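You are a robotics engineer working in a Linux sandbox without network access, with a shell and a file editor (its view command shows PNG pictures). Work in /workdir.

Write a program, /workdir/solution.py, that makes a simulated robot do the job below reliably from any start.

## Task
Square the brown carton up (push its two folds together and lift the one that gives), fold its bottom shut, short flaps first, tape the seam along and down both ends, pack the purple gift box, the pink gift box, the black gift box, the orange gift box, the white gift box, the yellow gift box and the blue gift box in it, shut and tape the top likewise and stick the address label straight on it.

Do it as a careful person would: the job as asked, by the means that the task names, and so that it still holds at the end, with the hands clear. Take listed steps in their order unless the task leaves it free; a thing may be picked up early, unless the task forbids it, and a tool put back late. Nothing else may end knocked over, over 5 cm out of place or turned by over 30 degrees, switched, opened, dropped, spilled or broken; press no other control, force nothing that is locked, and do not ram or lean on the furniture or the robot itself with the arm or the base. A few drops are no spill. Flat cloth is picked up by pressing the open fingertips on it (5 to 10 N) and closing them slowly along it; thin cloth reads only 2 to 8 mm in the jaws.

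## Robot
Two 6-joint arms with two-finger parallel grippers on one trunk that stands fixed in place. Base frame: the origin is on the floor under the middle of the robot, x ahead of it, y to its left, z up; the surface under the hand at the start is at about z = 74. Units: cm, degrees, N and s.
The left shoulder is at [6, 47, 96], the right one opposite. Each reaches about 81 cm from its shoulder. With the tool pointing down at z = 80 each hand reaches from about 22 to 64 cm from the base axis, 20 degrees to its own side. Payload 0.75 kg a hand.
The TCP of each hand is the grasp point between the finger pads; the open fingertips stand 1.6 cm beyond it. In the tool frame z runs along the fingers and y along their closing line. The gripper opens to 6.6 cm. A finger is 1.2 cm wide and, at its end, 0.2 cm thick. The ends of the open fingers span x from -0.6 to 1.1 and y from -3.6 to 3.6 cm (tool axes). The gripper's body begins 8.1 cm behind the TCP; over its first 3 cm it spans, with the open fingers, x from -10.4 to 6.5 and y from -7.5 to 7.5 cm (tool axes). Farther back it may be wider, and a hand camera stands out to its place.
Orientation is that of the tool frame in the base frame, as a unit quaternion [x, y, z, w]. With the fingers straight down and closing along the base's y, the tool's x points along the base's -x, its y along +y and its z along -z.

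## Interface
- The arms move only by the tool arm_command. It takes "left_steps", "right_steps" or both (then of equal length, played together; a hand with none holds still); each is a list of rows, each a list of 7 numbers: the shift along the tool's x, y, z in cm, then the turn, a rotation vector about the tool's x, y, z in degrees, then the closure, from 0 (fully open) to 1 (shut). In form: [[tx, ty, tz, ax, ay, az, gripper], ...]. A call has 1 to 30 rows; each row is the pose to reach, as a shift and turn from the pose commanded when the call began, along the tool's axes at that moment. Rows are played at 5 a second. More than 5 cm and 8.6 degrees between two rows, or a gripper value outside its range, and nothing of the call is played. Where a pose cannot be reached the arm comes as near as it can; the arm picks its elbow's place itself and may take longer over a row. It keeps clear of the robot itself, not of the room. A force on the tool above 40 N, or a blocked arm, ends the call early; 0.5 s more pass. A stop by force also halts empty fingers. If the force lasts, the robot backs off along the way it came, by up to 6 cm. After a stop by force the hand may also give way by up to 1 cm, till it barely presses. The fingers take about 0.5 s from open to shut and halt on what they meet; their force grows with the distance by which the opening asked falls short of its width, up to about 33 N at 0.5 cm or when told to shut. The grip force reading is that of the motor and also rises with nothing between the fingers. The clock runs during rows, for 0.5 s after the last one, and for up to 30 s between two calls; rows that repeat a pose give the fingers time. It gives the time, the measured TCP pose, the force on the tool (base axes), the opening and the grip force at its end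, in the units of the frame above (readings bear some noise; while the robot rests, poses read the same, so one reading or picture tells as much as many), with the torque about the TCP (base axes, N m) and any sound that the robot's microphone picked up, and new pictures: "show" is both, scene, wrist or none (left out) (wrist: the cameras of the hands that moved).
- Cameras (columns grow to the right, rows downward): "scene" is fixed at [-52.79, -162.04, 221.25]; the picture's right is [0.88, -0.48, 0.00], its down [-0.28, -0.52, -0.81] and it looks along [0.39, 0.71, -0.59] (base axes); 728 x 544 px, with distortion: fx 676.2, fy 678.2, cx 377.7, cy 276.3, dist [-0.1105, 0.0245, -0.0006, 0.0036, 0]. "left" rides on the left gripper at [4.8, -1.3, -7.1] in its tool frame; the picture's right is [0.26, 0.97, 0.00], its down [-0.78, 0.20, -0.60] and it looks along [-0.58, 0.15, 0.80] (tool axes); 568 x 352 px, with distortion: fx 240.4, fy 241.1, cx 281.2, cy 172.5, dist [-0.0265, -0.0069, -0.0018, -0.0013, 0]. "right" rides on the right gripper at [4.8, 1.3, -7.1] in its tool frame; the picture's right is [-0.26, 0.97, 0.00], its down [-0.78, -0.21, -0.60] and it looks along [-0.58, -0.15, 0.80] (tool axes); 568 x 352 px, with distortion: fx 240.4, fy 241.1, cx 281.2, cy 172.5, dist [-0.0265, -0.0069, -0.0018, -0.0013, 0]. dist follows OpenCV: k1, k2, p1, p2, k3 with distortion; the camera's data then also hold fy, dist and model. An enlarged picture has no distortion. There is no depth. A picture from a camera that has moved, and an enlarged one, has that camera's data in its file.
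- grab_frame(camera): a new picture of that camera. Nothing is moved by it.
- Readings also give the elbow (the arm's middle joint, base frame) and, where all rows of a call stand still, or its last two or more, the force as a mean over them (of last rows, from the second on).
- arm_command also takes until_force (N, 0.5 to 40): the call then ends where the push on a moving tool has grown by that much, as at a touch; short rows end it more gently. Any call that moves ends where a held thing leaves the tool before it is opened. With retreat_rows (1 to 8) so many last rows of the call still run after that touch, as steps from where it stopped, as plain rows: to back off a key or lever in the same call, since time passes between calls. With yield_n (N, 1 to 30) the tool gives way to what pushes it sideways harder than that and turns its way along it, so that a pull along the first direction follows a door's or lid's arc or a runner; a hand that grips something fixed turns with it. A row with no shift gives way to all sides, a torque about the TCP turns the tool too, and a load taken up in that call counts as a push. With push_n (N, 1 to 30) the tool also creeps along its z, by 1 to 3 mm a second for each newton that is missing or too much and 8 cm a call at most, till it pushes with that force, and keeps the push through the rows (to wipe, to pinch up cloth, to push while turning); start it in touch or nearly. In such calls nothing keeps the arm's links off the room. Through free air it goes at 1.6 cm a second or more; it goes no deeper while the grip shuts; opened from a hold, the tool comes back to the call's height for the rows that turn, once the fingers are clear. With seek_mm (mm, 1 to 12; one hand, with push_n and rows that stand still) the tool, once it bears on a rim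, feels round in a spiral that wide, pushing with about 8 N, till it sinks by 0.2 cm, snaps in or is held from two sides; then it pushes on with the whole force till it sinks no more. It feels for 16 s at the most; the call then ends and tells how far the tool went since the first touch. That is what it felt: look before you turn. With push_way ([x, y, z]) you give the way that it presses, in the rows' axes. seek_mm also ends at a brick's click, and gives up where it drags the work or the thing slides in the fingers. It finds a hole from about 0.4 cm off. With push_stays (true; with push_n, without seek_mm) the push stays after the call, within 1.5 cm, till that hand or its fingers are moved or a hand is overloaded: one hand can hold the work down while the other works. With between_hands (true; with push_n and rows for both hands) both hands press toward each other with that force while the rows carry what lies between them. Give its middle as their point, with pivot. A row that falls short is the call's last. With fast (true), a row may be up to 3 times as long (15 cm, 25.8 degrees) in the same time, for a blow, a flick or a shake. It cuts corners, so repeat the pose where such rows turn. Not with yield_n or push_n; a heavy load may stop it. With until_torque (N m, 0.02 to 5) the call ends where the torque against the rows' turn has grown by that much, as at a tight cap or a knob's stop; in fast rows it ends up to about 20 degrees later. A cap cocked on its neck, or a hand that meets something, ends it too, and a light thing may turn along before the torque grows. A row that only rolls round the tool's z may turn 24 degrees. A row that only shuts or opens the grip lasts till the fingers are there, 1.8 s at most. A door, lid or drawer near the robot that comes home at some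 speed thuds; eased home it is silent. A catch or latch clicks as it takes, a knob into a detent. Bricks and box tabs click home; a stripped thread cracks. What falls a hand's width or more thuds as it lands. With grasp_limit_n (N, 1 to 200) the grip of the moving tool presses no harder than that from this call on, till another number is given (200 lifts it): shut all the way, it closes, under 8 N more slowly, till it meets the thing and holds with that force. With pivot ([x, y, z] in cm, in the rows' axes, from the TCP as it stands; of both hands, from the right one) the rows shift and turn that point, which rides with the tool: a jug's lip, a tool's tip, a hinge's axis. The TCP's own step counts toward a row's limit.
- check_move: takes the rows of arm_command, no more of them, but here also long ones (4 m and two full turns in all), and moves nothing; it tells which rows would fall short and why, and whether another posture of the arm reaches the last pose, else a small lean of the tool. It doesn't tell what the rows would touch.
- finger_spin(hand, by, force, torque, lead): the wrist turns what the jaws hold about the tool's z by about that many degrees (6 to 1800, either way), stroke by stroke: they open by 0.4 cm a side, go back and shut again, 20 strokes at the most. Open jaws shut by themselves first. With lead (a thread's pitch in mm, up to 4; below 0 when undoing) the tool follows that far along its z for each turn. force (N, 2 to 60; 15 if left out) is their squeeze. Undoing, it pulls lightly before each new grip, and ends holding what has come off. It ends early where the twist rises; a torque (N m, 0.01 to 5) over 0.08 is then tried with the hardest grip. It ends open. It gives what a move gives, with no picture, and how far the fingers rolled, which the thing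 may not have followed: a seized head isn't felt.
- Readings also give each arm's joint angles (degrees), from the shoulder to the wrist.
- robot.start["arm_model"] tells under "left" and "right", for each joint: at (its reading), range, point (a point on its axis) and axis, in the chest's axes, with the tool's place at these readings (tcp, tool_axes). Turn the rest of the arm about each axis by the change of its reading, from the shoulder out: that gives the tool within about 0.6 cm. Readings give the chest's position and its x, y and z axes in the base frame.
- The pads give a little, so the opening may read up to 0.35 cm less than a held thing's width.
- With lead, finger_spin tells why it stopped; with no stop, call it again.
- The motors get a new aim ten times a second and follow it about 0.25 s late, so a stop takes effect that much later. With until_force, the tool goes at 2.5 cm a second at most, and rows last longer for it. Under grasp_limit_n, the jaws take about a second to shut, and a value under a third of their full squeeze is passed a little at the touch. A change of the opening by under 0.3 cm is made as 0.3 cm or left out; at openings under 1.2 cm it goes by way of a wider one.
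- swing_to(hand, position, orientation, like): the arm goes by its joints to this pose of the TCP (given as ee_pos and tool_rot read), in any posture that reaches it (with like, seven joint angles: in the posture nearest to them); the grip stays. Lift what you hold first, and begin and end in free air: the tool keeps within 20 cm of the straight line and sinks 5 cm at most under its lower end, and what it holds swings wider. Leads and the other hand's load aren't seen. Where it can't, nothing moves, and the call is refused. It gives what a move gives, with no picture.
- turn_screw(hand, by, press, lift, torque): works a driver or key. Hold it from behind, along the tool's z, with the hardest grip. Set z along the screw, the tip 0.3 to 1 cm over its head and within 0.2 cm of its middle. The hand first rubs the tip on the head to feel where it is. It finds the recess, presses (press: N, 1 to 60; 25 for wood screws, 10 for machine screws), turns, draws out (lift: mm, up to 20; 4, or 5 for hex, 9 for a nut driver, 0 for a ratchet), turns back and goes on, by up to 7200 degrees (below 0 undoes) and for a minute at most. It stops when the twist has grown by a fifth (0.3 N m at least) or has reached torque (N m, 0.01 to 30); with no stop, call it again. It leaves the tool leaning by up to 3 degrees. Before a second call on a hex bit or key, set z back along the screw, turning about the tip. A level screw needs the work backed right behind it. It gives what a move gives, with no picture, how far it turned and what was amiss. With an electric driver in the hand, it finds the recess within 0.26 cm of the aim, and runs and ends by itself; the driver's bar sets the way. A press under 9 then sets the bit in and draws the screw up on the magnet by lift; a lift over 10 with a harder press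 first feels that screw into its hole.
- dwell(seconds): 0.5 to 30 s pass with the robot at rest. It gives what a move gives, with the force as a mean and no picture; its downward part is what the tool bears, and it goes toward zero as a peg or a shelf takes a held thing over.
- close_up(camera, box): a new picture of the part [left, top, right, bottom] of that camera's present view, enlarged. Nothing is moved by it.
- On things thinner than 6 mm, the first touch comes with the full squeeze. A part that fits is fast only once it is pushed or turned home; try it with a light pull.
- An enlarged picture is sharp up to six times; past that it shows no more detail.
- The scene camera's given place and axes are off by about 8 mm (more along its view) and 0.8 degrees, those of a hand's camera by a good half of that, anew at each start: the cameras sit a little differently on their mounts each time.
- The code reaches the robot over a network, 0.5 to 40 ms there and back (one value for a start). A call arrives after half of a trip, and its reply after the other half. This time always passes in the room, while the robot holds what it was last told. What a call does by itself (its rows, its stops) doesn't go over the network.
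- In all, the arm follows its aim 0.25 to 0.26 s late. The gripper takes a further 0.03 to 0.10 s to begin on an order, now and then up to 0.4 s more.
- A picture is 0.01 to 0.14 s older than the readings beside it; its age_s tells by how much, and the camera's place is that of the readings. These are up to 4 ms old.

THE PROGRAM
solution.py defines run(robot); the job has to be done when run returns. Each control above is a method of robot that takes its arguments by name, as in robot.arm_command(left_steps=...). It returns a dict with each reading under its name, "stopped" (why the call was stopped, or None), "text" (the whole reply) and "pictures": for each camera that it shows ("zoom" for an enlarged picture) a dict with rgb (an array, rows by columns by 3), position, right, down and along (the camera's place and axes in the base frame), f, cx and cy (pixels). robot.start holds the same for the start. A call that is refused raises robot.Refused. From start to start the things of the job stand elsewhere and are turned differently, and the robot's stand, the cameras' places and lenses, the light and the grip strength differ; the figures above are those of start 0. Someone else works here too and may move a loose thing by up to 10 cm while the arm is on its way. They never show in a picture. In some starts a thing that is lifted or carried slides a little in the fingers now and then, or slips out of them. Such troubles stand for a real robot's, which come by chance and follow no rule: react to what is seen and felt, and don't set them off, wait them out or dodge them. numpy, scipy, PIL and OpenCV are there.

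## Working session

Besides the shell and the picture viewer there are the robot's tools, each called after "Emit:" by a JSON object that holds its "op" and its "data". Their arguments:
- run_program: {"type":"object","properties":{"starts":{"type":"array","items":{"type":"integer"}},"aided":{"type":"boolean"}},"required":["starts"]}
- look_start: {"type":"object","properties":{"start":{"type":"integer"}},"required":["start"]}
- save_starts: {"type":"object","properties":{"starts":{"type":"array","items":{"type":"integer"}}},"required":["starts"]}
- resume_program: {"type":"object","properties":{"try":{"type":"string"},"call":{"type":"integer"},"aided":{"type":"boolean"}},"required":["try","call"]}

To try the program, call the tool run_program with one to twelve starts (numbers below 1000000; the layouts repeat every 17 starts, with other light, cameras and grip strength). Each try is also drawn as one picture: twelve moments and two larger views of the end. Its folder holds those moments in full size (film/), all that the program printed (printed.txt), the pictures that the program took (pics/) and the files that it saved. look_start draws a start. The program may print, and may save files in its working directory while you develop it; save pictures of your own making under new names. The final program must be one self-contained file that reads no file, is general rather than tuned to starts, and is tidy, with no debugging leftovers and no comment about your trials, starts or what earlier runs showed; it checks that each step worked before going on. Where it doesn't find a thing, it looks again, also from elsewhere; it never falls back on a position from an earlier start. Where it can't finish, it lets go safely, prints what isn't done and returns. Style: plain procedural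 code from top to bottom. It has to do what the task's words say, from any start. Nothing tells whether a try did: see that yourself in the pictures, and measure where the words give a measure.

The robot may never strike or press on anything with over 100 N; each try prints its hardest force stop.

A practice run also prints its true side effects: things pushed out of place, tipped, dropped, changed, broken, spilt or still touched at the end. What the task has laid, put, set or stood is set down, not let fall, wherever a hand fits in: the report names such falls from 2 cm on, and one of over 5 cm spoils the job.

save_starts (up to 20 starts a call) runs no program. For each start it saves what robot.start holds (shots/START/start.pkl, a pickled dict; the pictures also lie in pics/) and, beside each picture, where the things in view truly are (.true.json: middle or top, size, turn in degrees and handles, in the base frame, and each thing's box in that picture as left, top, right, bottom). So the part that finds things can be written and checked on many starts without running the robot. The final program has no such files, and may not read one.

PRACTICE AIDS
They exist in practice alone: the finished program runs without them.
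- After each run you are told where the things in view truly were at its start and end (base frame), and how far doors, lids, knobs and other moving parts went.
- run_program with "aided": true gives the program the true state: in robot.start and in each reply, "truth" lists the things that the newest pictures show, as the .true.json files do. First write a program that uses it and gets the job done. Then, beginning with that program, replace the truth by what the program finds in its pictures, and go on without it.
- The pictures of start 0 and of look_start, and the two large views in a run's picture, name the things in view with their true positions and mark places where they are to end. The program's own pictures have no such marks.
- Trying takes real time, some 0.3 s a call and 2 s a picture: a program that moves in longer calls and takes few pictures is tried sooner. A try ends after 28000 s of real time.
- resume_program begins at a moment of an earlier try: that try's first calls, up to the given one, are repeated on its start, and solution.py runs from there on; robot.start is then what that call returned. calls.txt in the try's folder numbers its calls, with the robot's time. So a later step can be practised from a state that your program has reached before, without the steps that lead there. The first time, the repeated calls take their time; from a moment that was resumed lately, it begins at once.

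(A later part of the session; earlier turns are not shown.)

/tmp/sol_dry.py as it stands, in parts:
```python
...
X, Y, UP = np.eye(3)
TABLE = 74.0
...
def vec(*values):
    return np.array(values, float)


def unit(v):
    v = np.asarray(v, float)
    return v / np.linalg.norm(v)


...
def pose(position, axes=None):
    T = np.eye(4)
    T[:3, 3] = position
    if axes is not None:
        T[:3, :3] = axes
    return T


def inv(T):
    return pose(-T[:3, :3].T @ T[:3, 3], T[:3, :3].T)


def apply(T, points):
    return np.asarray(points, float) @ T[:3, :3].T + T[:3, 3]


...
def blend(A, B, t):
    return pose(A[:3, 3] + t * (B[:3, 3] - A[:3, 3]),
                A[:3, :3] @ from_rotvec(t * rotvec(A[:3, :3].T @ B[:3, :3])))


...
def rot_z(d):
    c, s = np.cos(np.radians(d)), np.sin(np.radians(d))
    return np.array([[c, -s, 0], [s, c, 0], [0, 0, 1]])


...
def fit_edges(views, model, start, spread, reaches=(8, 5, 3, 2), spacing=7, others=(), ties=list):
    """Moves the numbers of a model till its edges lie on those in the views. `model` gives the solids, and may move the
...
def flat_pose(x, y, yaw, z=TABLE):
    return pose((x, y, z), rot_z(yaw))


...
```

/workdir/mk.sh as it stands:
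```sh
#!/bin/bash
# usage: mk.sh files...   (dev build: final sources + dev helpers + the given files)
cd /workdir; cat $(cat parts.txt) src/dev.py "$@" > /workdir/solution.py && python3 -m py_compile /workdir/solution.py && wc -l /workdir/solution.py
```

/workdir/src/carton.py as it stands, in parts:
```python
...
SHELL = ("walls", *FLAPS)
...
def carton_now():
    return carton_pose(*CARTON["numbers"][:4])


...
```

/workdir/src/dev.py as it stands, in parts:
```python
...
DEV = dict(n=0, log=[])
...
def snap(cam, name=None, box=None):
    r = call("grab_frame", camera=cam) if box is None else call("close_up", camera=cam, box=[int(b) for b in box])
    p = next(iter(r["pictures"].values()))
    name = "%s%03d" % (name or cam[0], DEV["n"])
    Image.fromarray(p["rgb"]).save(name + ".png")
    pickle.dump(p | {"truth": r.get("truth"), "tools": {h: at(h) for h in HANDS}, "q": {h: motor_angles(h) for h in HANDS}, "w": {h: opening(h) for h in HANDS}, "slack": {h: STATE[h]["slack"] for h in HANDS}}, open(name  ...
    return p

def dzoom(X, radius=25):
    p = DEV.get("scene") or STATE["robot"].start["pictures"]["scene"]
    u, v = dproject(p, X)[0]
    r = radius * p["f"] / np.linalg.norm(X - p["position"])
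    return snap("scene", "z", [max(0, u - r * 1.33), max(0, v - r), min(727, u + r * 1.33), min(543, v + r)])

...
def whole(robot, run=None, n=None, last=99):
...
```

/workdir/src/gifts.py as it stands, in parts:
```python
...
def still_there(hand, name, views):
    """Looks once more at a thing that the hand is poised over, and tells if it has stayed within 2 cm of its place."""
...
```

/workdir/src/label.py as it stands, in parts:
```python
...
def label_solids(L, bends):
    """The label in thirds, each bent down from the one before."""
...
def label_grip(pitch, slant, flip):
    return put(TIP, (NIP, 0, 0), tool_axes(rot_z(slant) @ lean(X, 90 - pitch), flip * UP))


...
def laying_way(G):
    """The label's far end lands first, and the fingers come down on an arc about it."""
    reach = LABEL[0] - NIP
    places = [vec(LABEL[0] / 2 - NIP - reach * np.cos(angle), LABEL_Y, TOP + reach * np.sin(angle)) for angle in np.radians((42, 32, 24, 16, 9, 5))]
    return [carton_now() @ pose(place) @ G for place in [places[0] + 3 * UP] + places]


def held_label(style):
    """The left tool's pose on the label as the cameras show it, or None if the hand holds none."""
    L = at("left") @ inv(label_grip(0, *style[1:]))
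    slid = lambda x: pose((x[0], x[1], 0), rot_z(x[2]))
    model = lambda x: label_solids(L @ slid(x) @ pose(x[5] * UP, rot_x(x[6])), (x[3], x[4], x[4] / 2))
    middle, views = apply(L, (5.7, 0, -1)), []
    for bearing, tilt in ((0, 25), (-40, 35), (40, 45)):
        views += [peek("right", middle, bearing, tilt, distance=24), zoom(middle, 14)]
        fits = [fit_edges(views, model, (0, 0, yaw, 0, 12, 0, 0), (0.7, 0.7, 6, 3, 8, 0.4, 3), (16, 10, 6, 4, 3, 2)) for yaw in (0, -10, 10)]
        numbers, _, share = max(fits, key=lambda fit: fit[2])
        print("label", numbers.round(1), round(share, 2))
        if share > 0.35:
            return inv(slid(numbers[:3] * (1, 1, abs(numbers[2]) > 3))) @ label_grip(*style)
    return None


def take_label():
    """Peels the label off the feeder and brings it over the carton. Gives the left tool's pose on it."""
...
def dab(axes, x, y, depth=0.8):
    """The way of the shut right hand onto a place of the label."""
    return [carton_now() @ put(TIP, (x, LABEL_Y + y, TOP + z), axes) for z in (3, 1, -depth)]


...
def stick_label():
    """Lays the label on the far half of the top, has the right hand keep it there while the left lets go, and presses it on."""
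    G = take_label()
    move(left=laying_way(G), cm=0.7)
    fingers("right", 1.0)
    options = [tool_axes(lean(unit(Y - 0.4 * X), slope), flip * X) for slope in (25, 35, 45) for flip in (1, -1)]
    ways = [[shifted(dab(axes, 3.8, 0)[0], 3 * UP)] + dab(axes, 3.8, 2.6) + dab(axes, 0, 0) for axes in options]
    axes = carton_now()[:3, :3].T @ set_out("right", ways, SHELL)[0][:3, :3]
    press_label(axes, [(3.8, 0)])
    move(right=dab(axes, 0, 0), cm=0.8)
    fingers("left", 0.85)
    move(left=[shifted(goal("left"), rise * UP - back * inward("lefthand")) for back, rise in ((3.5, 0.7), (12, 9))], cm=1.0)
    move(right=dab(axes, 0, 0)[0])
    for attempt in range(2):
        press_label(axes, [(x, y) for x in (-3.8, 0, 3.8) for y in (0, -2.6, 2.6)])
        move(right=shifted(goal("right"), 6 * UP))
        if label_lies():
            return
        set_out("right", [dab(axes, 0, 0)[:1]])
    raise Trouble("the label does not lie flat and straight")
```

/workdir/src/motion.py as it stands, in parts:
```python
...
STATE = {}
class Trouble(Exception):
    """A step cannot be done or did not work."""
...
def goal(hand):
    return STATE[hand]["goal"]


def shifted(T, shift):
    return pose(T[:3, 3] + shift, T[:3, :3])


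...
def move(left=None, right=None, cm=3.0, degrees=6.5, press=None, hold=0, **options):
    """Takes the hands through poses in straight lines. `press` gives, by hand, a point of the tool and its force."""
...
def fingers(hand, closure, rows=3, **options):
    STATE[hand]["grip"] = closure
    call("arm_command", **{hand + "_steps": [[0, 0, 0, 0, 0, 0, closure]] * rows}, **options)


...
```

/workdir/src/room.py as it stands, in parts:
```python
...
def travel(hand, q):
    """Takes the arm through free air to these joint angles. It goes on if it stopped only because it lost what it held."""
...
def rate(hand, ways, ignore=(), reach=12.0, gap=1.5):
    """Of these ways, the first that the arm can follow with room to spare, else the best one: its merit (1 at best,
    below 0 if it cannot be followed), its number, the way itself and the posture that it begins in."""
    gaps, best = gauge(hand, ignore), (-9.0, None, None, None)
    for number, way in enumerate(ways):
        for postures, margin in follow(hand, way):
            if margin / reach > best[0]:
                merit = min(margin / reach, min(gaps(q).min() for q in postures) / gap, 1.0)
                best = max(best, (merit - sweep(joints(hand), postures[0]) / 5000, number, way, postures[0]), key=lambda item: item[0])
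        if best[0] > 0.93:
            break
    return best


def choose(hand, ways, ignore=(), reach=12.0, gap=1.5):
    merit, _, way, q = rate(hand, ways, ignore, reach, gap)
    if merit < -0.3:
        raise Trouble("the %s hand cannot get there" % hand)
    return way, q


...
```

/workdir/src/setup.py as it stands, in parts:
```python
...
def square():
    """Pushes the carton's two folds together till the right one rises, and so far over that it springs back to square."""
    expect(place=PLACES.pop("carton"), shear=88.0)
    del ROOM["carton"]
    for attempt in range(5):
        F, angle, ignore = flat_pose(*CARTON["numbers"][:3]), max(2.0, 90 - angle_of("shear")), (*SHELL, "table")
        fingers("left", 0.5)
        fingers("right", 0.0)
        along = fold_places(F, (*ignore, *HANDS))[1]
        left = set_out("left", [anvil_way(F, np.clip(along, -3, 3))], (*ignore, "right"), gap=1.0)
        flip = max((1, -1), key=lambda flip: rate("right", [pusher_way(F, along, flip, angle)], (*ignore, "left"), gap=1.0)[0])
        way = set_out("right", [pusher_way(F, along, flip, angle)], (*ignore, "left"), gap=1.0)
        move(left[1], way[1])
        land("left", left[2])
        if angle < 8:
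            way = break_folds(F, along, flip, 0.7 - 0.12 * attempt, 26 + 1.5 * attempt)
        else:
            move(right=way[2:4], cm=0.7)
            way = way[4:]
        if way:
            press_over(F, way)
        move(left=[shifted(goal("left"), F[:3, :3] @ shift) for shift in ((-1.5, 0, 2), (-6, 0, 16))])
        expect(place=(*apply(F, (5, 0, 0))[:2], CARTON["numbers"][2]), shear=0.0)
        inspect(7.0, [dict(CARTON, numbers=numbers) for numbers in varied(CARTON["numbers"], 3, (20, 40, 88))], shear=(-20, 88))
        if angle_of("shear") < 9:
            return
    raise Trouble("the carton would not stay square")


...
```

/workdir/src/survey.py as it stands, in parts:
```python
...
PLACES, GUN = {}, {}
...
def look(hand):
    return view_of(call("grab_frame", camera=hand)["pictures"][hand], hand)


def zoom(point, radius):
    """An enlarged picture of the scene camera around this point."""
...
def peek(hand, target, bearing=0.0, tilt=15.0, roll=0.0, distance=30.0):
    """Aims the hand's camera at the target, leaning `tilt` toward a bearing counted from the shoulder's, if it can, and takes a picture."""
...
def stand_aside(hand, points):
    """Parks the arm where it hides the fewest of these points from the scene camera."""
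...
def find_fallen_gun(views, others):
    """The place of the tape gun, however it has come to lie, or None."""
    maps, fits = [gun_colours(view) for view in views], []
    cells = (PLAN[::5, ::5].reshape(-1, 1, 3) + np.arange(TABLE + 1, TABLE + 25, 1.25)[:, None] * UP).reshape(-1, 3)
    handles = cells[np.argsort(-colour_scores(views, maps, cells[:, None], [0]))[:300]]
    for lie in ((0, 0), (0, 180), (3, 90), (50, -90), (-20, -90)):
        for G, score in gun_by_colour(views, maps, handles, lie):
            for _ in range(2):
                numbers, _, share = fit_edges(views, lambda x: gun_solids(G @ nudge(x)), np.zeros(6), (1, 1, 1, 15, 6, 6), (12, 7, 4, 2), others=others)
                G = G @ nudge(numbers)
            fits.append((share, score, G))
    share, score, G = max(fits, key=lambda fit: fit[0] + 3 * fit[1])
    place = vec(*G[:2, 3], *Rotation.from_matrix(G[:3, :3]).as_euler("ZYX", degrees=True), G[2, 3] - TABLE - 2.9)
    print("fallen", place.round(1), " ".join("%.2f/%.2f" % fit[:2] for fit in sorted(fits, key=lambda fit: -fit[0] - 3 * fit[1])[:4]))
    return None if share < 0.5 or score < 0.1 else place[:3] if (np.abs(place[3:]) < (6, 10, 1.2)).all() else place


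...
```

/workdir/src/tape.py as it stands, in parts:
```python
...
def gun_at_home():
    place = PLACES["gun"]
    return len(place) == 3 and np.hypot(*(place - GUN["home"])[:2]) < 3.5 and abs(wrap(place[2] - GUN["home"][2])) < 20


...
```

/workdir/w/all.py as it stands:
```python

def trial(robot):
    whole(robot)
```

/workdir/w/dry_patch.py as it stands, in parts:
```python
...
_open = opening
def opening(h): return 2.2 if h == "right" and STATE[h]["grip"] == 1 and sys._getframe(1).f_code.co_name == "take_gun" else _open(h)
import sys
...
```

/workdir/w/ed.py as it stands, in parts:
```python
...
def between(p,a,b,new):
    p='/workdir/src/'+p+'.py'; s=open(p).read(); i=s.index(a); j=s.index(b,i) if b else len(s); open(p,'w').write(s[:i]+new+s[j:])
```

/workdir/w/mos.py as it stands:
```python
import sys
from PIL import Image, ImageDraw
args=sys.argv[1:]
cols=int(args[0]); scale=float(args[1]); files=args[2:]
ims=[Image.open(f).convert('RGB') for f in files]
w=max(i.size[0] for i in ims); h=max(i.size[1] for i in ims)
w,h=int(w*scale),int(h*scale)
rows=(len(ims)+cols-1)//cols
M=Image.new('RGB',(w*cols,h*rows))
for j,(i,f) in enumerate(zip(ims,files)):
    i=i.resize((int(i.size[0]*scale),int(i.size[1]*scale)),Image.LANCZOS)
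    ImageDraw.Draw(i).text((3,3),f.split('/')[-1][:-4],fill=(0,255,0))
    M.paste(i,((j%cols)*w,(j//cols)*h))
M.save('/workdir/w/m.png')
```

View /workdir/w/m.png

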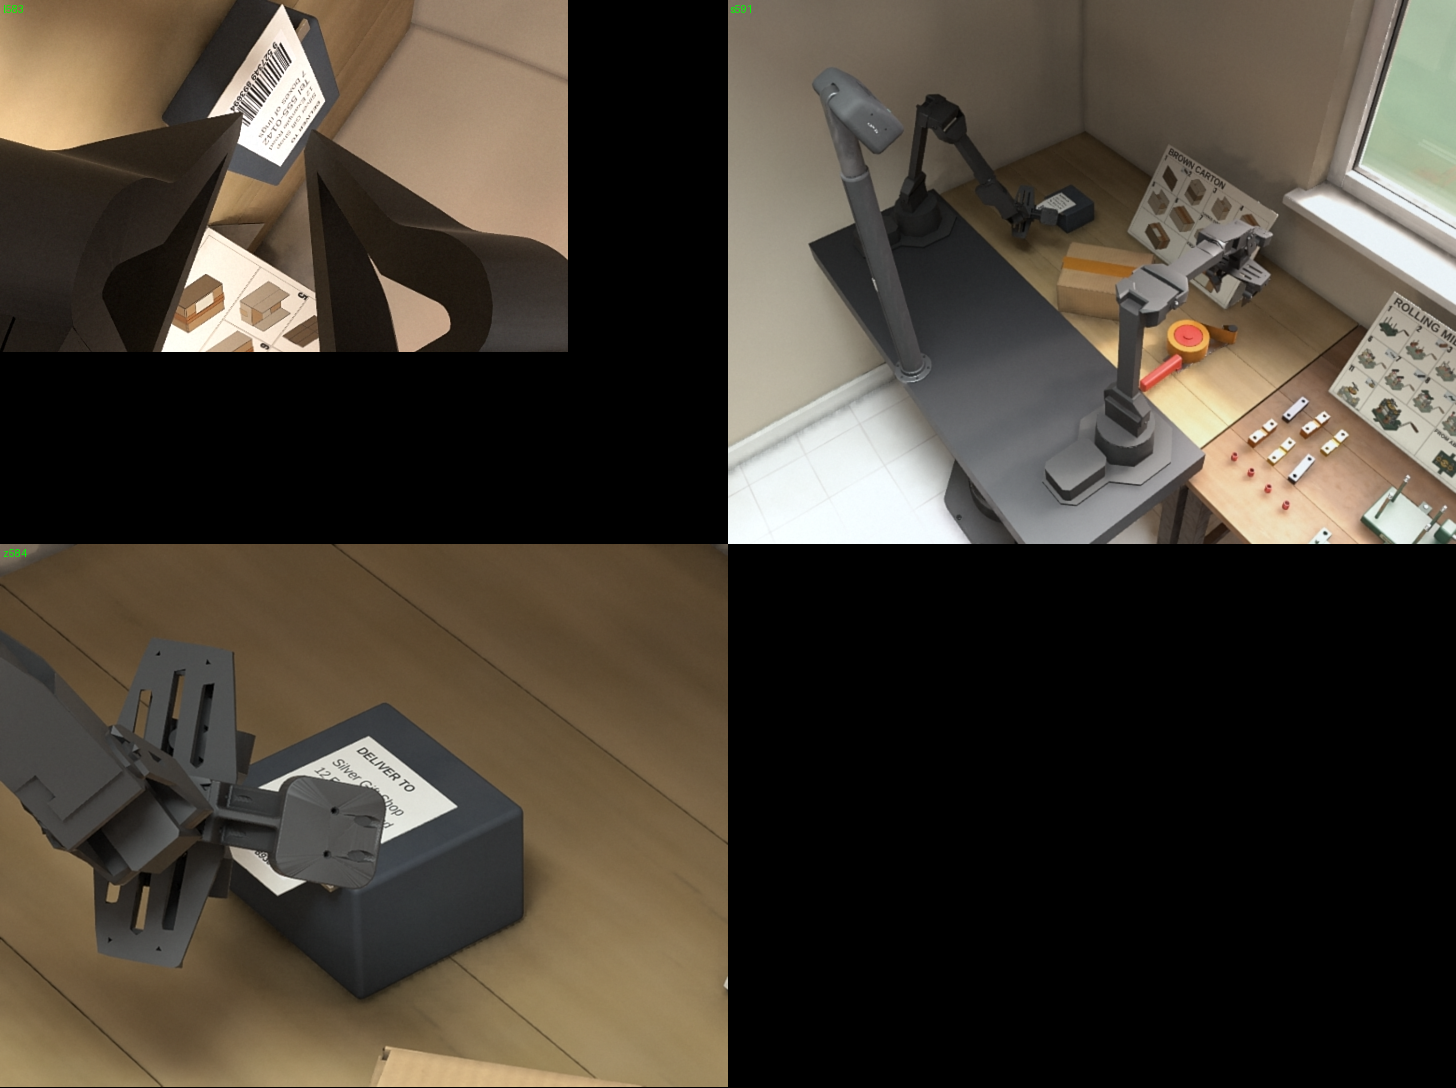

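```bash
cd /workdir; grep -n "^def peek" -A26 src/survey.py; grep -n "^def let_go" -A10 src/*.py; grep -n "^def stand_aside" -A22 src/*.py; python3 - <<'EOF'
import sys; sys.path.insert(0,'/workdir/w'); from ed import *
between('label','def peeling_way(','def laying_way(','''def offered_label(pulled=0.0, aside=0.0, yaw=0.0, bend=0.0):
    """The label on the feeder, drawn out so far: its solids, and its frame."""
    far = flat_pose(*PLACES["feeder"]) @ pose((aside, 3.1 - pulled, 7.5), rot_z(yaw - 90))
    solids = label_solids(far, (0, bend * np.clip(pulled / 3.8, 0, 1), bend))
    return solids, pose(solids[-1][0, 1:3].mean(0), far[:3, :3] @ rot_z(180))


def find_label():
    """Looks how far the label has come out of the feeder."""
    point, views = apply(offered_label()[1], (2, 0, 0)), []
    for bearing, tilt in ((0, 20), (50, 40), (-50, 40)):
        views += [peek("left", point, bearing, tilt, distance=24), zoom(point, 14)]
        fits = [fit_edges(views, lambda x: offered_label(*x)[0], (pulled, 0, 0, bend), (1, 0.7, 5, 8), (16, 10, 6, 4, 3, 2))
                for pulled in np.arange(0, 7, 1.5) for bend in (3, 20)]
        numbers, _, share = max(fits, key=lambda fit: fit[2])
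        print("offered", numbers.round(1), round(share, 2))
        if share > 0.4:
            return numbers
    raise Trouble("the label is lost")


def peeling_way(G, lie):
    L = offered_label(*lie)[1]
    back = shifted(L @ G, -4 * unit((L @ G)[:3, 2] * (1, 1, 0)))
    return [shifted(back, 5 * UP), back, L @ G] + [L @ pose((x, 0, z)) @ G for x, z in ((min(lie[0] - 6, -1), 1), (lie[0] - 10.5, 4), (lie[0] - 9, 12))]


''')
between('label','def take_label(','def dab(','''def take_label():
    """Peels the label off the feeder and brings it over the carton. Gives the left tool's pose on it."""
    styles = [(pitch, slant, flip) for slant in (0, -20, 20, -35, 35) for pitch in (22, 30, 40) for flip in (1, -1)]
    lie = np.zeros(4)
    for attempt in range(6):
        fingers("left", 0.6)
        stand_aside("right", carton_now()[None, :3, 3])
        fitting = [style for style in styles if rate("left", [laying_way(label_grip(*style))], SHELL)[0] > 0.3] or styles
        merit, number, _, q = rate("left", [peeling_way(label_grip(*style), lie) for style in fitting], ["feeder"], reach=8, gap=1.0)
        if merit < -0.3:
            break
        G = label_grip(*fitting[number])
        travel("left", q)
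        if not (lie.any() or still_there("left", "feeder", [look("left"), zoom(vec(*PLACES["feeder"][:2], TABLE + 6), 14)])):
            continue
        way = peeling_way(G, lie)
        move(left=way[1])
        move(left=way[2], cm=1.0)
        fingers("left", 1.0, 5, grasp_limit_n=200)
        if move(left=way[3:], cm=1.2):
            STATE["left"]["held"] = np.array([(*apply(inv(G), (x, y, -0.55 * x)), 2.0) for x in (4, 9) for y in (-2.5, 2.5)])
            travel("left", choose("left", [laying_way(G)], SHELL)[1])
            G = held_label(fitting[number])
            STATE["left"]["held"] = np.zeros((0, 4))
            if G is not None:
                return G
        else:
            move(left=way[-2:])
        lie = find_label()
    raise Trouble("could not peel the label off")


''')
EOF
cat > w/e70.py <<'EOF'

def trial(robot):
    whole(robot, 113, 578)
EOF
./mk.sh w/e70.py
```

```text
31:def peek(hand, target, bearing=0.0, tilt=15.0, roll=0.0, distance=30.0):
32-    """Aims the hand's camera at the target, leaning `tilt` toward a bearing counted from the shoulder's, if it can, and takes a picture."""
33-    outward = bearing_of(target - SHOULDER[hand])
34-    ways = []
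35-    for share, more, further in [(s, m, f) for s, m in ((1, 0), (0.6, 0), (0.6, 15), (0.3, 30), (0, 45)) for f in (0, -5, 6)]:
36-        along = unit(lean(heading(outward + bearing * SIDE[hand]), tilt * share) + heading(outward) * np.tan(np.radians(more)))
37-        point = MOUNT[hand][:3, 3] + unit((-0.25, 0, 1)) * (distance + further)
38-        ways.append([put(point, target, facing(hand, target, along, roll * SIDE[hand]))])
39-    merit, _, _, q = rate(hand, ways, reach=8.0, gap=BERTH)
40-    if merit > 0:
41-        travel(hand, q)
42-    return look(hand)
43-
44-
45-def stand_aside(hand, points):
46-    """Parks the arm where it hides the fewest of these points from the scene camera."""
47-    eye, gaps = eye_of(STATE["scene"])[:3, 3], gauge(hand)
48-    lines = (points - eye) / np.linalg.norm(points - eye, axis=1)[:, None]
49-
50-    def cost(q):
51-        balls = arm_balls(hand, q)
52-        centres = balls[:, :3] - eye
53-        covered = ((centres ** 2).sum(1) - (lines @ centres.T) ** 2 < balls[:, 3] ** 2).any(1)
54-        return covered.mean() + sweep(joints(hand), q) / 2000
55-
56-    parks = [vec(waist, shoulder, pitch - shoulder, 0, 175 - pitch, 0) for waist in (-30, -10, 10, 35)
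57-             for shoulder in (-50, -25, 0) for pitch in (60, 80, 100)]
src/gifts.py:143:def let_go(hand, closure, rise=8.0):
src/gifts.py-144-    fingers(hand, closure)
src/gifts.py-145-    STATE[hand].update(held=np.zeros((0, 4)), load=None, gift=None)
src/gifts.py-146-    move(**{hand: shifted(goal(hand), rise * UP)}, cm=2.0)
src/gifts.py-147-
src/gifts.py-148-
src/gifts.py-149-def ways_down(hand, B):
src/gifts.py-150-    return [from_above(shifted(B, UP), 6)]
src/gifts.py-151-
src/gifts.py-152-
src/gifts.py-153-def setting_ways(hand, K, B, approach):
src/survey.py:45:def stand_aside(hand, points):
src/survey.py-46-    """Parks the arm where it hides the fewest of these points from the scene camera."""
src/survey.py-47-    eye, gaps = eye_of(STATE["scene"])[:3, 3], gauge(hand)
src/survey.py-48-    lines = (points - eye) / np.linalg.norm(points - eye, axis=1)[:, None]
src/survey.py-49-
src/survey.py-50-    def cost(q):
src/survey.py-51-        balls = arm_balls(hand, q)
src/survey.py-52-        centres = balls[:, :3] - eye
src/survey.py-53-        covered = ((centres ** 2).sum(1) - (lines @ centres.T) ** 2 < balls[:, 3] ** 2).any(1)
src/survey.py-54-        return covered.mean() + sweep(joints(hand), q) / 2000
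src/survey.py-55-
src/survey.py-56-    parks = [vec(waist, shoulder, pitch - shoulder, 0, 175 - pitch, 0) for waist in (-30, -10, 10, 35)
src/survey.py-57-             for shoulder in (-50, -25, 0) for pitch in (60, 80, 100)]
src/survey.py-58-    travel(hand, min((q for q in parks if gaps(q).min() > BERTH), key=cost, default=joints(hand)))
src/survey.py-59-
src/survey.py-60-
src/survey.py-61-def landmarks(view):
src/survey.py-62-    """The lines of sight, in the camera's frame, of small features in the picture, and a code for each."""
src/survey.py-63-    grey = cv2.createCLAHE(2.0, (4, 4)).apply(cv2.cvtColor(view["rgb"], cv2.COLOR_RGB2GRAY))
src/survey.py-64-    free = cv2.resize(cv2.erode((view["arms"] > 900).astype(np.uint8), None), grey.shape[::-1], interpolation=cv2.INTER_NEAREST)
src/survey.py-65-    points, codes = cv2.SIFT_create(900, contrastThreshold=0.02, enable_precise_upscale=True).detectAndCompute(grey, free)
src/survey.py-66-    return rays(dict(view, eye=np.eye(4)), [point.pt for point in points]), np.sqrt(codes / codes.sum(1)[:, None])
src/survey.py-67-
2652 /workdir/solution.py
```

Emit:
{"op": "resume_program", "data": {"try": "113_start114", "call": 578, "aided": true}}

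```text
start 114: the program ran to its end; ended at 1019 s after 30 calls; force stops 0; side effects: order label is still touched; picture: runs/121_start114/film.png
truly, at the start (base frame, cm): purple gift box middle [25.7, 24.2, 75.9], turned -144.0 degrees; brown carton inside top [30.2, 7.5, 82.8], turned -90.0 degrees; pink gift box middle [43.5, 41.7, 75.9], turned -77.0 degrees; black gift box middle [54.0, 21.2, 75.9], turned 89.0 degrees; orange gift box middle [27.3, 44.6, 75.9], turned -160.0 degrees; white gift box middle [28.1, -44.1, 75.9], turned -8.0 degrees; yellow gift box middle [57.5, -46.8, 75.9], turned -39.0 degrees; blue gift box middle [34.7, -53.6, 75.9], turned -169.0 degrees; address label middle [46.2, 31.0, 81.5], turned -90.0 degrees; brown carton back wall middle [34.7, -9.5, 75.2], turned to 178.0 degrees (shut 90.0, open 0.0); brown carton back bottom flap middle [25.3, -9.5, 75.2], turned to 0.0 degrees (shut 90.0, open 0.0); brown carton back top flap middle [44.1, -9.5, 75.2], turned to 0.0 degrees (shut 90.0, open 0.0); brown carton left wall middle [34.7, 11.0, 74.9], turned to 2.0 degrees (shut 90.0, open 0.0); brown carton left bottom flap middle [25.7, 11.0, 74.9], turned to 0.0 degrees (shut 90.0, open 0.0); brown carton left top flap middle [43.7, 11.0, 74.9], turned to 0.0 degrees (shut 90.0, open 0.0); brown carton front bottom flap middle [25.3, 7.5, 74.2], turned to 0.0 degrees (shut 90.0, open 0.0)
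truly, at the end (base frame, cm): brown carton middle [43.4, 2.5, 79.2], turned -51.0 degrees; address label middle [30.2, 49.5, 93.4], turned -79.0 degrees; red tape gun middle [37.3, -32.4, 76.9], turned 2.0 degrees; tall bronze bearing middle [36.2, -62.0, 75.3], turned -90.0 degrees; dark bearing cap middle [47.7, -62.5, 74.9], turned -87.0 degrees; brown carton right wall middle [44.4, -12.7, 79.2], turned to 87.7 degrees (shut 90.0, open 0.0); brown carton right top flap middle [41.6, -9.5, 83.0], turned to 102.9 degrees (shut 90.0, open 0.0); label feeder middle [49.0, 31.0, 77.7], turned -90.0 degrees; red spring middle [26.7, -62.0, 75.0], turned -90.0 degrees; tall bronze bearing middle [47.7, -68.5, 75.3], turned -93.0 degrees; low brass bearing middle [36.2, -68.0, 74.8], turned -87.0 degrees; brown carton back top flap middle [33.6, -6.1, 84.3], turned to 90.2 degrees (shut 90.0, open 0.0); brown carton back wall middle [30.2, -8.8, 79.2], turned to 92.3 degrees (shut 90.0, open 0.0); red spring middle [26.7, -67.2, 75.0], turned -20.0 degrees; dark bearing cap middle [36.2, -74.0, 74.9], turned -84.0 degrees; low brass bearing middle [47.7, -74.5, 74.8], turned -90.0 degrees
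truly, parts that move: brown carton back wall turns from 90 (shut) to 0 (open) degrees: 178 at the start, 45 to 178 on the way, 92.3 at the end; brown carton back bottom flap turns from 90 (shut) to 0 (open) degrees: 0 at the start, -4.5 to 90.5 on the way, 90 at the end; brown carton back top flap turns from 90 (shut) to 0 (open) degrees: 0 at the start, -80.2 to 90.6 on the way, 90.2 at the end; brown carton left wall turns from 90 (shut) to 0 (open) degrees: 2 at the start, 2 to 135 on the way, 87.7 at the end; brown carton left bottom flap turns from 90 (shut) to 0 (open) degrees: 0 at the start, 0 to 162.5 on the way, 89.7 at the end; brown carton left top flap turns from 90 (shut) to 0 (open) degrees: 0 at the start, 0 to 100.1 on the way, 90 at the end; brown carton front bottom flap turns from 90 (shut) to 0 (open) degrees: 0 at the start, -1.5 to 90.5 on the way, 90 at the end; brown carton front top flap turns from 90 (shut) to 0 (open) degrees: 0 at the start, -77.8 to 90.3 on the way, 90.2 at the end
```

```bash
cd /workdir; grep -v '^ *$' runs/121_start114/printed.txt | cut -c1-200; ls runs/121_start114/*.png; python3 w/mos.py 3 0.8 $(ls runs/121_start114/[lzsr][0-9]*.png | sort -t/ -k3.2 | tail -7)
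```

```text
stopped: stopped in row 6 (left hand): the held thing left the tool; the commanded pose is now the measured one
offered [ 4.3  0.1  0.7 -4.3] 0.34
offered [ 5.2  0.7  0.6 55.1] 0.35
offered [ 0.3  1.   0.6 31.5] 0.32
TROUBLE 601 the label is lost ['whole', 'stick_label', 'take_label', 'find_label']
CHECKPOINT 601
runs/121_start114/film.png
runs/121_start114/l583.png
runs/121_start114/l593.png
runs/121_start114/l596.png
runs/121_start114/l600.png
runs/121_start114/s602.png
runs/121_start114/z584.png
runs/121_start114/z594.png
runs/121_start114/z597.png
runs/121_start114/z601.png
```

View /workdir/w/m.png

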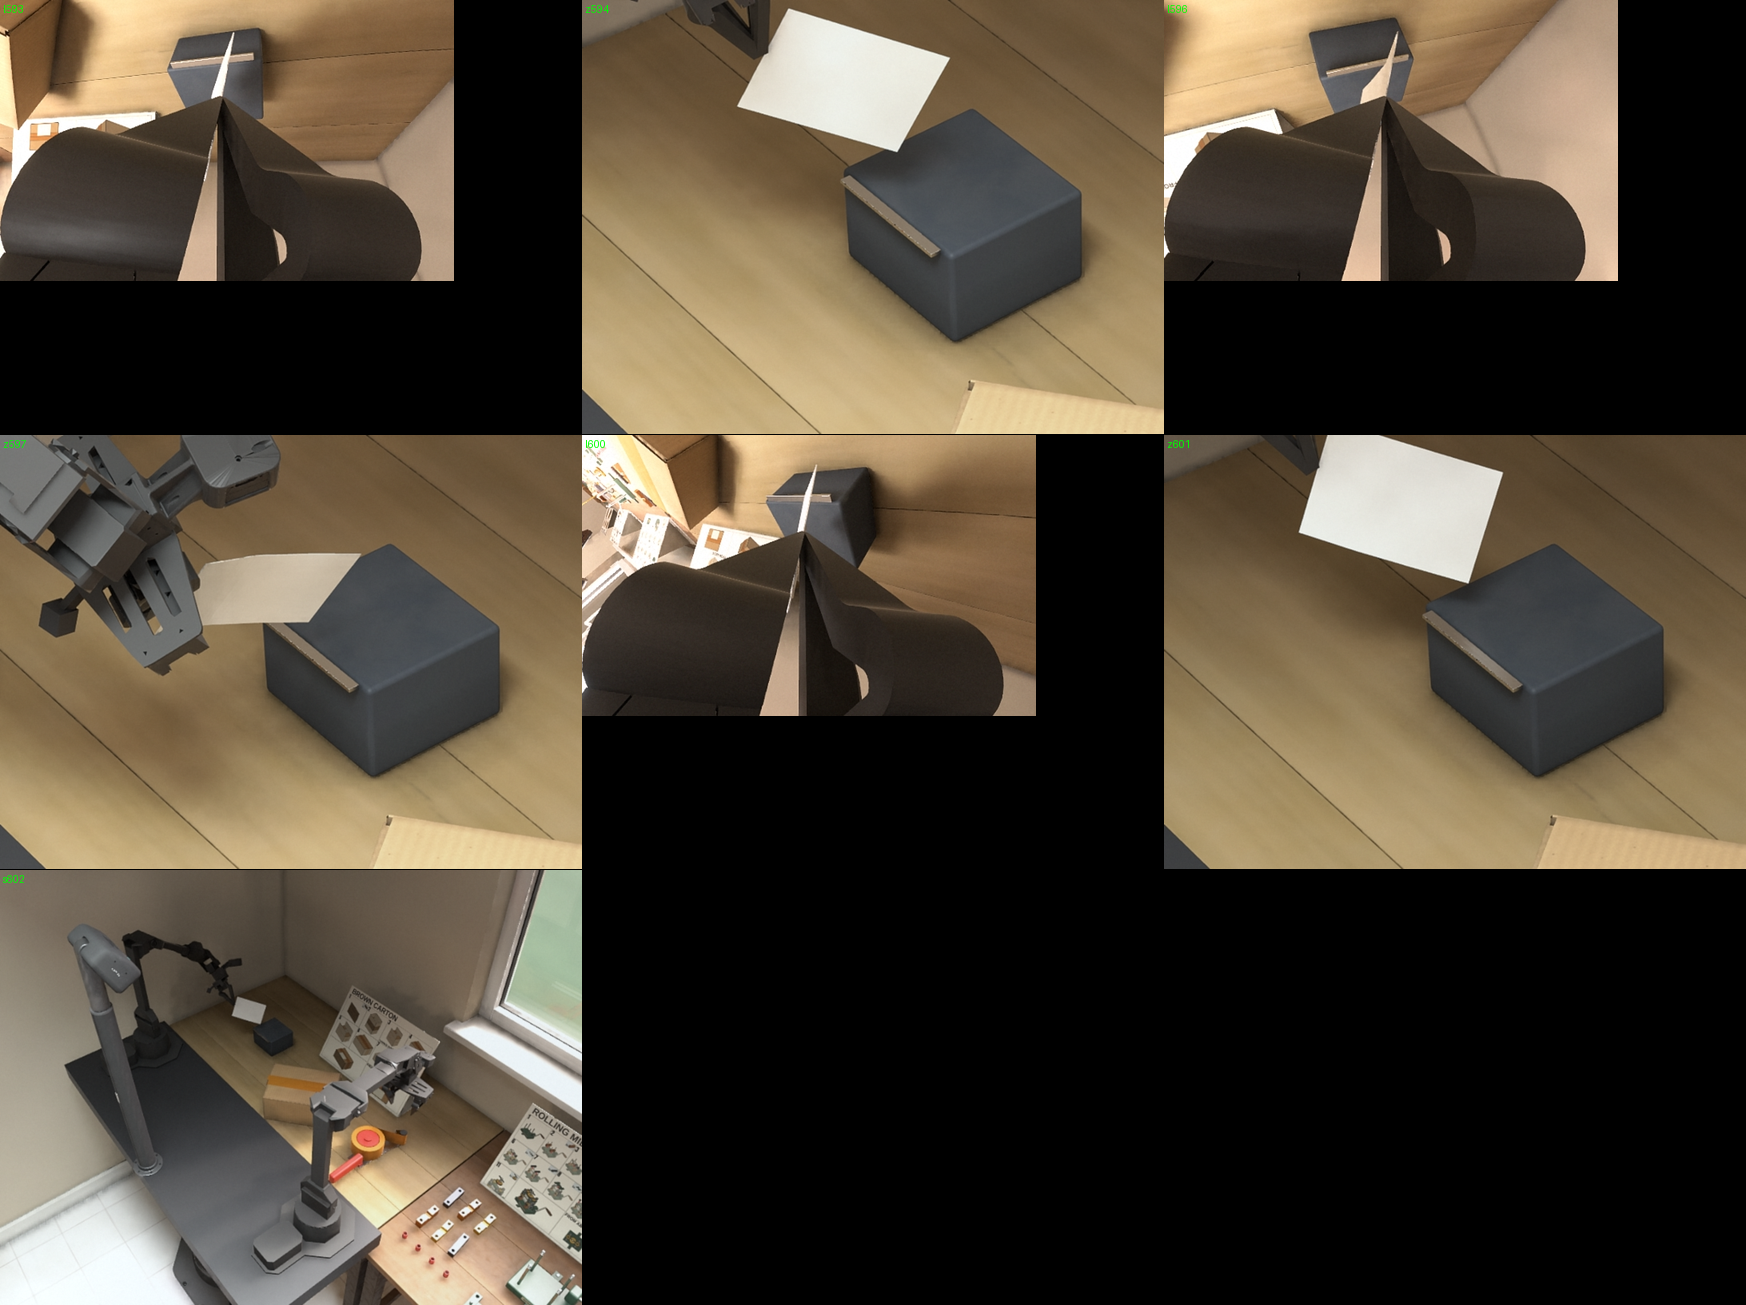

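```bash
cd /workdir; python3 - <<'EOF'
import sys; sys.path.insert(0,'/workdir/w'); from ed import *
between('label','        if move(left=way[3:], cm=1.2):','        lie = find_label()','''        carry_label(way[3:], 1.2)
        STATE["left"]["held"] = np.array([(*apply(inv(G), (x, y, -0.55 * x)), 2.0) for x in (4, 9) for y in (-2.5, 2.5)])
        travel("left", choose("left", [laying_way(G)], SHELL)[1])
        G = held_label(fitting[number])
        STATE["left"]["held"] = np.zeros((0, 4))
        if G is not None:
            return G
''')
sub('label','def held_label(','''def carry_label(way, cm):
    """A label that bends may stop the move as if it were lost, so the hand goes on."""
    for T in way:
        if not move(left=T, cm=cm):
            move(left=T, cm=cm)


def held_label(''')
sub('label','    move(left=laying_way(G), cm=0.7)\n','    carry_label(laying_way(G), 0.7)\n')
EOF
cat > w/e70.py <<'EOF'

_carry = carry_label
def carry_label(way, cm):
    if not DEV.get("slipped"):
        DEV["slipped"] = True
        move(left=blend(goal("left"), way[0], 0.65), cm=1.2); fingers("left", 0.85); move(left=way[0]); fingers("left", 1.0); snap("left"); dzoom(vec(*PLACES["feeder"][:2], TABLE + 6), 14)
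    _carry(way, cm)

def trial(robot):
    whole(robot, 113, 578)
EOF
./mk.sh w/e70.py
```

```text
2664 /workdir/solution.py
```

Emit:
{"op": "resume_program", "data": {"try": "113_start114", "call": 578, "aided": true}}

```text
start 114: the program ran to its end; ended at 1084 s after 80 calls; force stops 0; side effects: none; picture: runs/122_start114/film.png
truly, at the start (base frame, cm): purple gift box middle [25.7, 24.2, 75.9], turned -144.0 degrees; brown carton inside top [30.2, 7.5, 82.8], turned -90.0 degrees; pink gift box middle [43.5, 41.7, 75.9], turned -77.0 degrees; black gift box middle [54.0, 21.2, 75.9], turned 89.0 degrees; orange gift box middle [27.3, 44.6, 75.9], turned -160.0 degrees; white gift box middle [28.1, -44.1, 75.9], turned -8.0 degrees; yellow gift box middle [57.5, -46.8, 75.9], turned -39.0 degrees; blue gift box middle [34.7, -53.6, 75.9], turned -169.0 degrees; address label middle [46.2, 31.0, 81.5], turned -90.0 degrees; brown carton back wall middle [34.7, -9.5, 75.2], turned to 178.0 degrees (shut 90.0, open 0.0); brown carton back bottom flap middle [25.3, -9.5, 75.2], turned to 0.0 degrees (shut 90.0, open 0.0); brown carton back top flap middle [44.1, -9.5, 75.2], turned to 0.0 degrees (shut 90.0, open 0.0); brown carton left wall middle [34.7, 11.0, 74.9], turned to 2.0 degrees (shut 90.0, open 0.0); brown carton left bottom flap middle [25.7, 11.0, 74.9], turned to 0.0 degrees (shut 90.0, open 0.0); brown carton left top flap middle [43.7, 11.0, 74.9], turned to 0.0 degrees (shut 90.0, open 0.0); brown carton front bottom flap middle [25.3, 7.5, 74.2], turned to 0.0 degrees (shut 90.0, open 0.0)
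truly, at the end (base frame, cm): brown carton middle [43.7, 3.0, 79.2], turned -50.0 degrees; address label middle [41.0, -2.3, 84.5], turned -139.0 degrees; label feeder middle [48.9, 31.0, 77.7], turned -90.0 degrees; red tape gun middle [37.3, -32.4, 76.9], turned 2.0 degrees; brown carton left top flap middle [32.3, 3.3, 83.9], turned to 90.0 degrees (shut 90.0, open 0.0); brown carton left wall middle [29.4, 6.5, 79.2], turned to 87.7 degrees (shut 90.0, open 0.0); brown carton front top flap middle [40.4, 0.3, 84.3], turned to 90.2 degrees (shut 90.0, open 0.0); brown carton back top flap middle [34.1, -5.8, 84.3], turned to 90.2 degrees (shut 90.0, open 0.0); brown carton back wall middle [30.8, -8.6, 79.2], turned to 92.3 degrees (shut 90.0, open 0.0); brown carton right top flap middle [42.3, -9.0, 83.0], turned to 102.7 degrees (shut 90.0, open 0.0); brown carton right wall middle [45.1, -12.1, 79.2], turned to 87.7 degrees (shut 90.0, open 0.0); red spring middle [26.7, -62.0, 75.0], turned -90.0 degrees; brown carton back bottom flap middle [34.1, -5.8, 74.2], turned to 90.0 degrees (shut 90.0, open 0.0); tall bronze bearing middle [36.2, -62.0, 75.3], turned -90.0 degrees; red spring middle [26.7, -67.2, 75.0], turned -20.0 degrees; low brass bearing middle [36.2, -68.0, 74.8], turned -87.0 degrees
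truly, parts that move: brown carton back wall turns from 90 (shut) to 0 (open) degrees: 178 at the start, 92.3 to 178 on the way, 92.3 at the end; brown carton back bottom flap turns from 90 (shut) to 0 (open) degrees: 0 at the start, 0 to 90 on the way, 90 at the end; brown carton back top flap turns from 90 (shut) to 0 (open) degrees: 0 at the start, 0 to 90.2 on the way, 90.2 at the end; brown carton left wall turns from 90 (shut) to 0 (open) degrees: 2 at the start, 2 to 87.7 on the way, 87.7 at the end; brown carton left bottom flap turns from 90 (shut) to 0 (open) degrees: 0 at the start, 0 to 89.7 on the way, 89.7 at the end; brown carton left top flap turns from 90 (shut) to 0 (open) degrees: 0 at the start, 0 to 90 on the way, 90 at the end; brown carton front bottom flap turns from 90 (shut) to 0 (open) degrees: 0 at the start, 0 to 90 on the way, 90 at the end; brown carton right wall turns from 90 (shut) to 0 (open) degrees: 87.7 at the start, 87.7 to 87.7 on the way, 87.7 at the end
```

```bash
cd /workdir; grep -v '^ *$' runs/122_start114/printed.txt | cut -c1-200; python3 w/mos.py 4 0.55 $(ls runs/122_start114/[lzsr][0-9]*.png | sort -t/ -k3.2 | tail -n +3 | head -16)
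```

```text
label [-0.2  0.1  3.5 -1.   8.7  0.   0.2] 0.64
inspect [ 37.1  -2.6 -49.7  -1.7  85.8  91.   97.6 105.4] [np.float64(0.69)]
lies [-1.5  0.6  1.4  4.9] 0.72
== 11 stick_label t=1075 CHECKPOINT 652
ALL DONE
```

View /workdir/w/m.png

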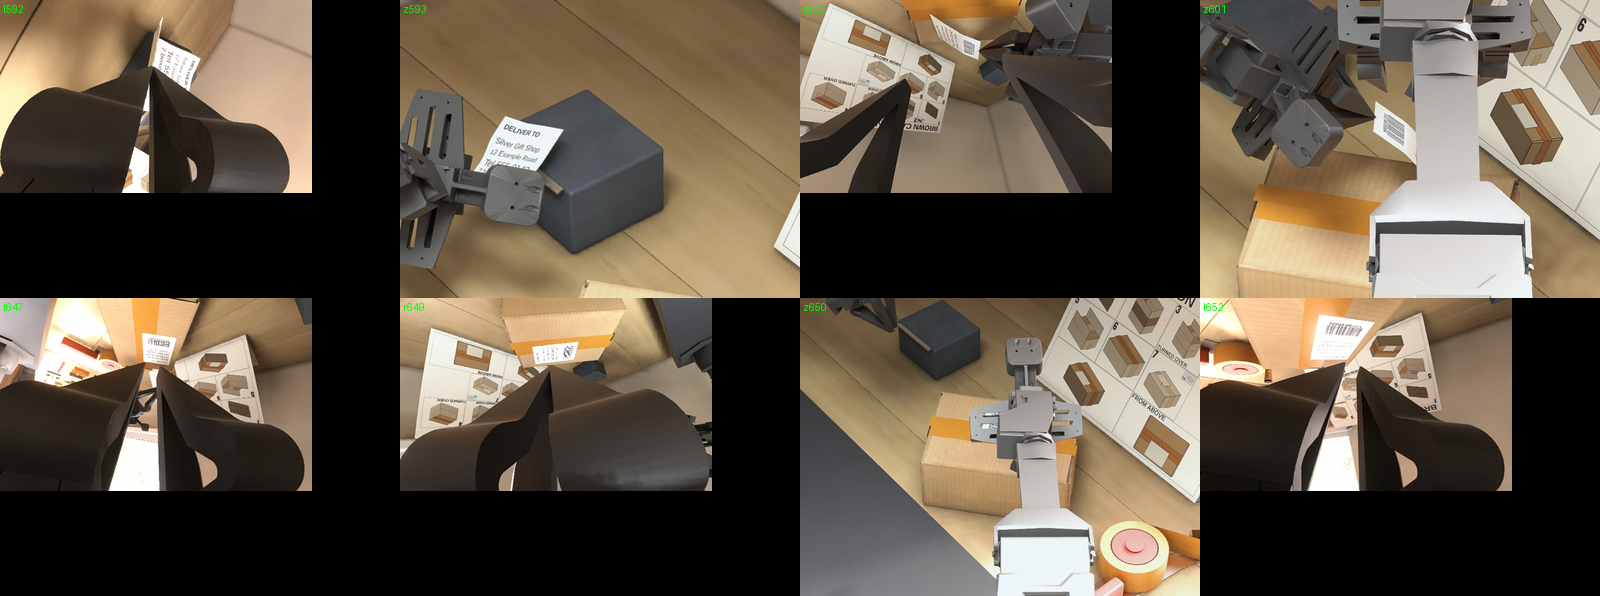

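```bash
cd /workdir; python3 - <<'EOF'
import sys; sys.path.insert(0,'/workdir/w'); from ed import *
sub('survey','score < 0.1 else','score < 0.05 else')
sub('room','            if margin / reach > best[0]:\n','            if margin > -2.8 and margin / reach > best[0]:\n')
sub('tape','''    fingers("right", 0.0)
    slopes, at_home = (20, 10, 0, 35, -15, 50), gun_at_home()''','''    fingers("right", 0.2)
    slopes, at_home = (20, 10, 0, 35, -15, 50, -35), gun_at_home()''')
EOF
sed -i 's/f_code.co_name == "take_gun"/f_code.co_name == "holds_gun"/' w/dry_patch.py; ./mk.sh w/all.py; grep -n "rate(" src/*.py | grep -v "def rate" | cut -c1-150
```

```text
2657 /workdir/solution.py
src/dev.py:141:    for k, step in list(enumerate(NAMES))[first:last]:
src/flaps.py:36:        along = max((0, -2, -4), key=lambda along: min(rate("right", ways("right", along), (*SHELL, "left"))[0], 0.8))
src/flaps.py:95:    in_line = rate("right", rights[:8], (*ignore, "left"), gap=0.8)[0] > 0.4
src/gifts.py:160:    merit, number, way, q = rate(hand, setting_ways(hand, K, B, approach), reach=8, gap=0.8)
src/gifts.py:199:        room = rate(hand, grasp_ways(name, slope, twist), (name, other(hand)), gap=0.8)[0]
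src/gifts.py:216:        if rate(hand, grasp_ways(name, slope, twist), [name], gap=0.8)[0] < 0.5:
src/gifts.py:224:        room, number = rate(hand, [from_above(T, 7) for T in grips], [name])[:2]
src/label.py:87:        fitting = [style for style in styles if rate("left", [laying_way(label_grip(*style))], SHELL)[0] > 0.3] or styles
src/label.py:88:        merit, number, _, q = rate("left", [peeling_way(label_grip(*style), lie) for style in fitting], ["feeder"], reach=8, gap=1.0)
src/main.py:38:    for done, (_, step) in enumerate(STEPS):
src/pack.py:51:    setting = lambda slope: rate(hand, setting_ways(hand, inv(gift_grip(slope, 0)), berth_pose(name), ways_in), reach=8, gap=0.8)[0]
src/pack.py:52:    merits = [(min(rate(hand, grasp_ways(name, slope), [name], gap=0.8)[0], 0.5) + min(setting(slope), 0.3) - abs(slope) / 300, hand, s
src/room.py:168:    for number, way in enumerate(ways):
src/room.py:179:    merit, _, way, q = rate(hand, ways, ignore, reach, gap)
src/room.py:194:    rated = [sorted((rate(hand, [way], (*ignore, other(hand)), reach, gap) for way in ways[hand]), key=lambda item: -round(item[0], 1)
src/setup.py:38:        left = rate("left", [anvil_way(F, np.clip(along, -3, 3))], ignore)
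src/setup.py:39:        right = rate("right", [pusher_way(F, along, flip) for flip in (1, -1)], ignore)
src/setup.py:65:            merit = min(merit, rate("left", standing_ways(carton_pose(*place), workplace()), fixed)[0])
src/setup.py:147:        flip = max((1, -1), key=lambda flip: rate("right", [pusher_way(F, along, flip, angle)], (*ignore, "left"), gap=1.0)[0])
src/survey.py:39:    merit, _, _, q = rate(hand, ways, reach=8.0, gap=BERTH)
src/survey.py:83:    for i, (lines, codes) in enumerate(marks):
src/survey.py:84:        for j, (other_lines, other_codes) in enumerate(marks[:i] if views[i]["hand"] else []):
src/survey.py:287:def calibrate(views):
src/survey.py:352:        if calibrate(views) > 0.4 and len(PLACES) == len(MODELS):
src/tape.py:65:    merit, number, way, q = rate("right", [lifting_way(slope, droop) for slope in slopes], ["gun"], reach=25, gap=0.8)
src/tape.py:122:        merit, _, way, q = rate("right", rolling_over_ways(G, fall), ["gun"], reach=8, gap=0.5)
```

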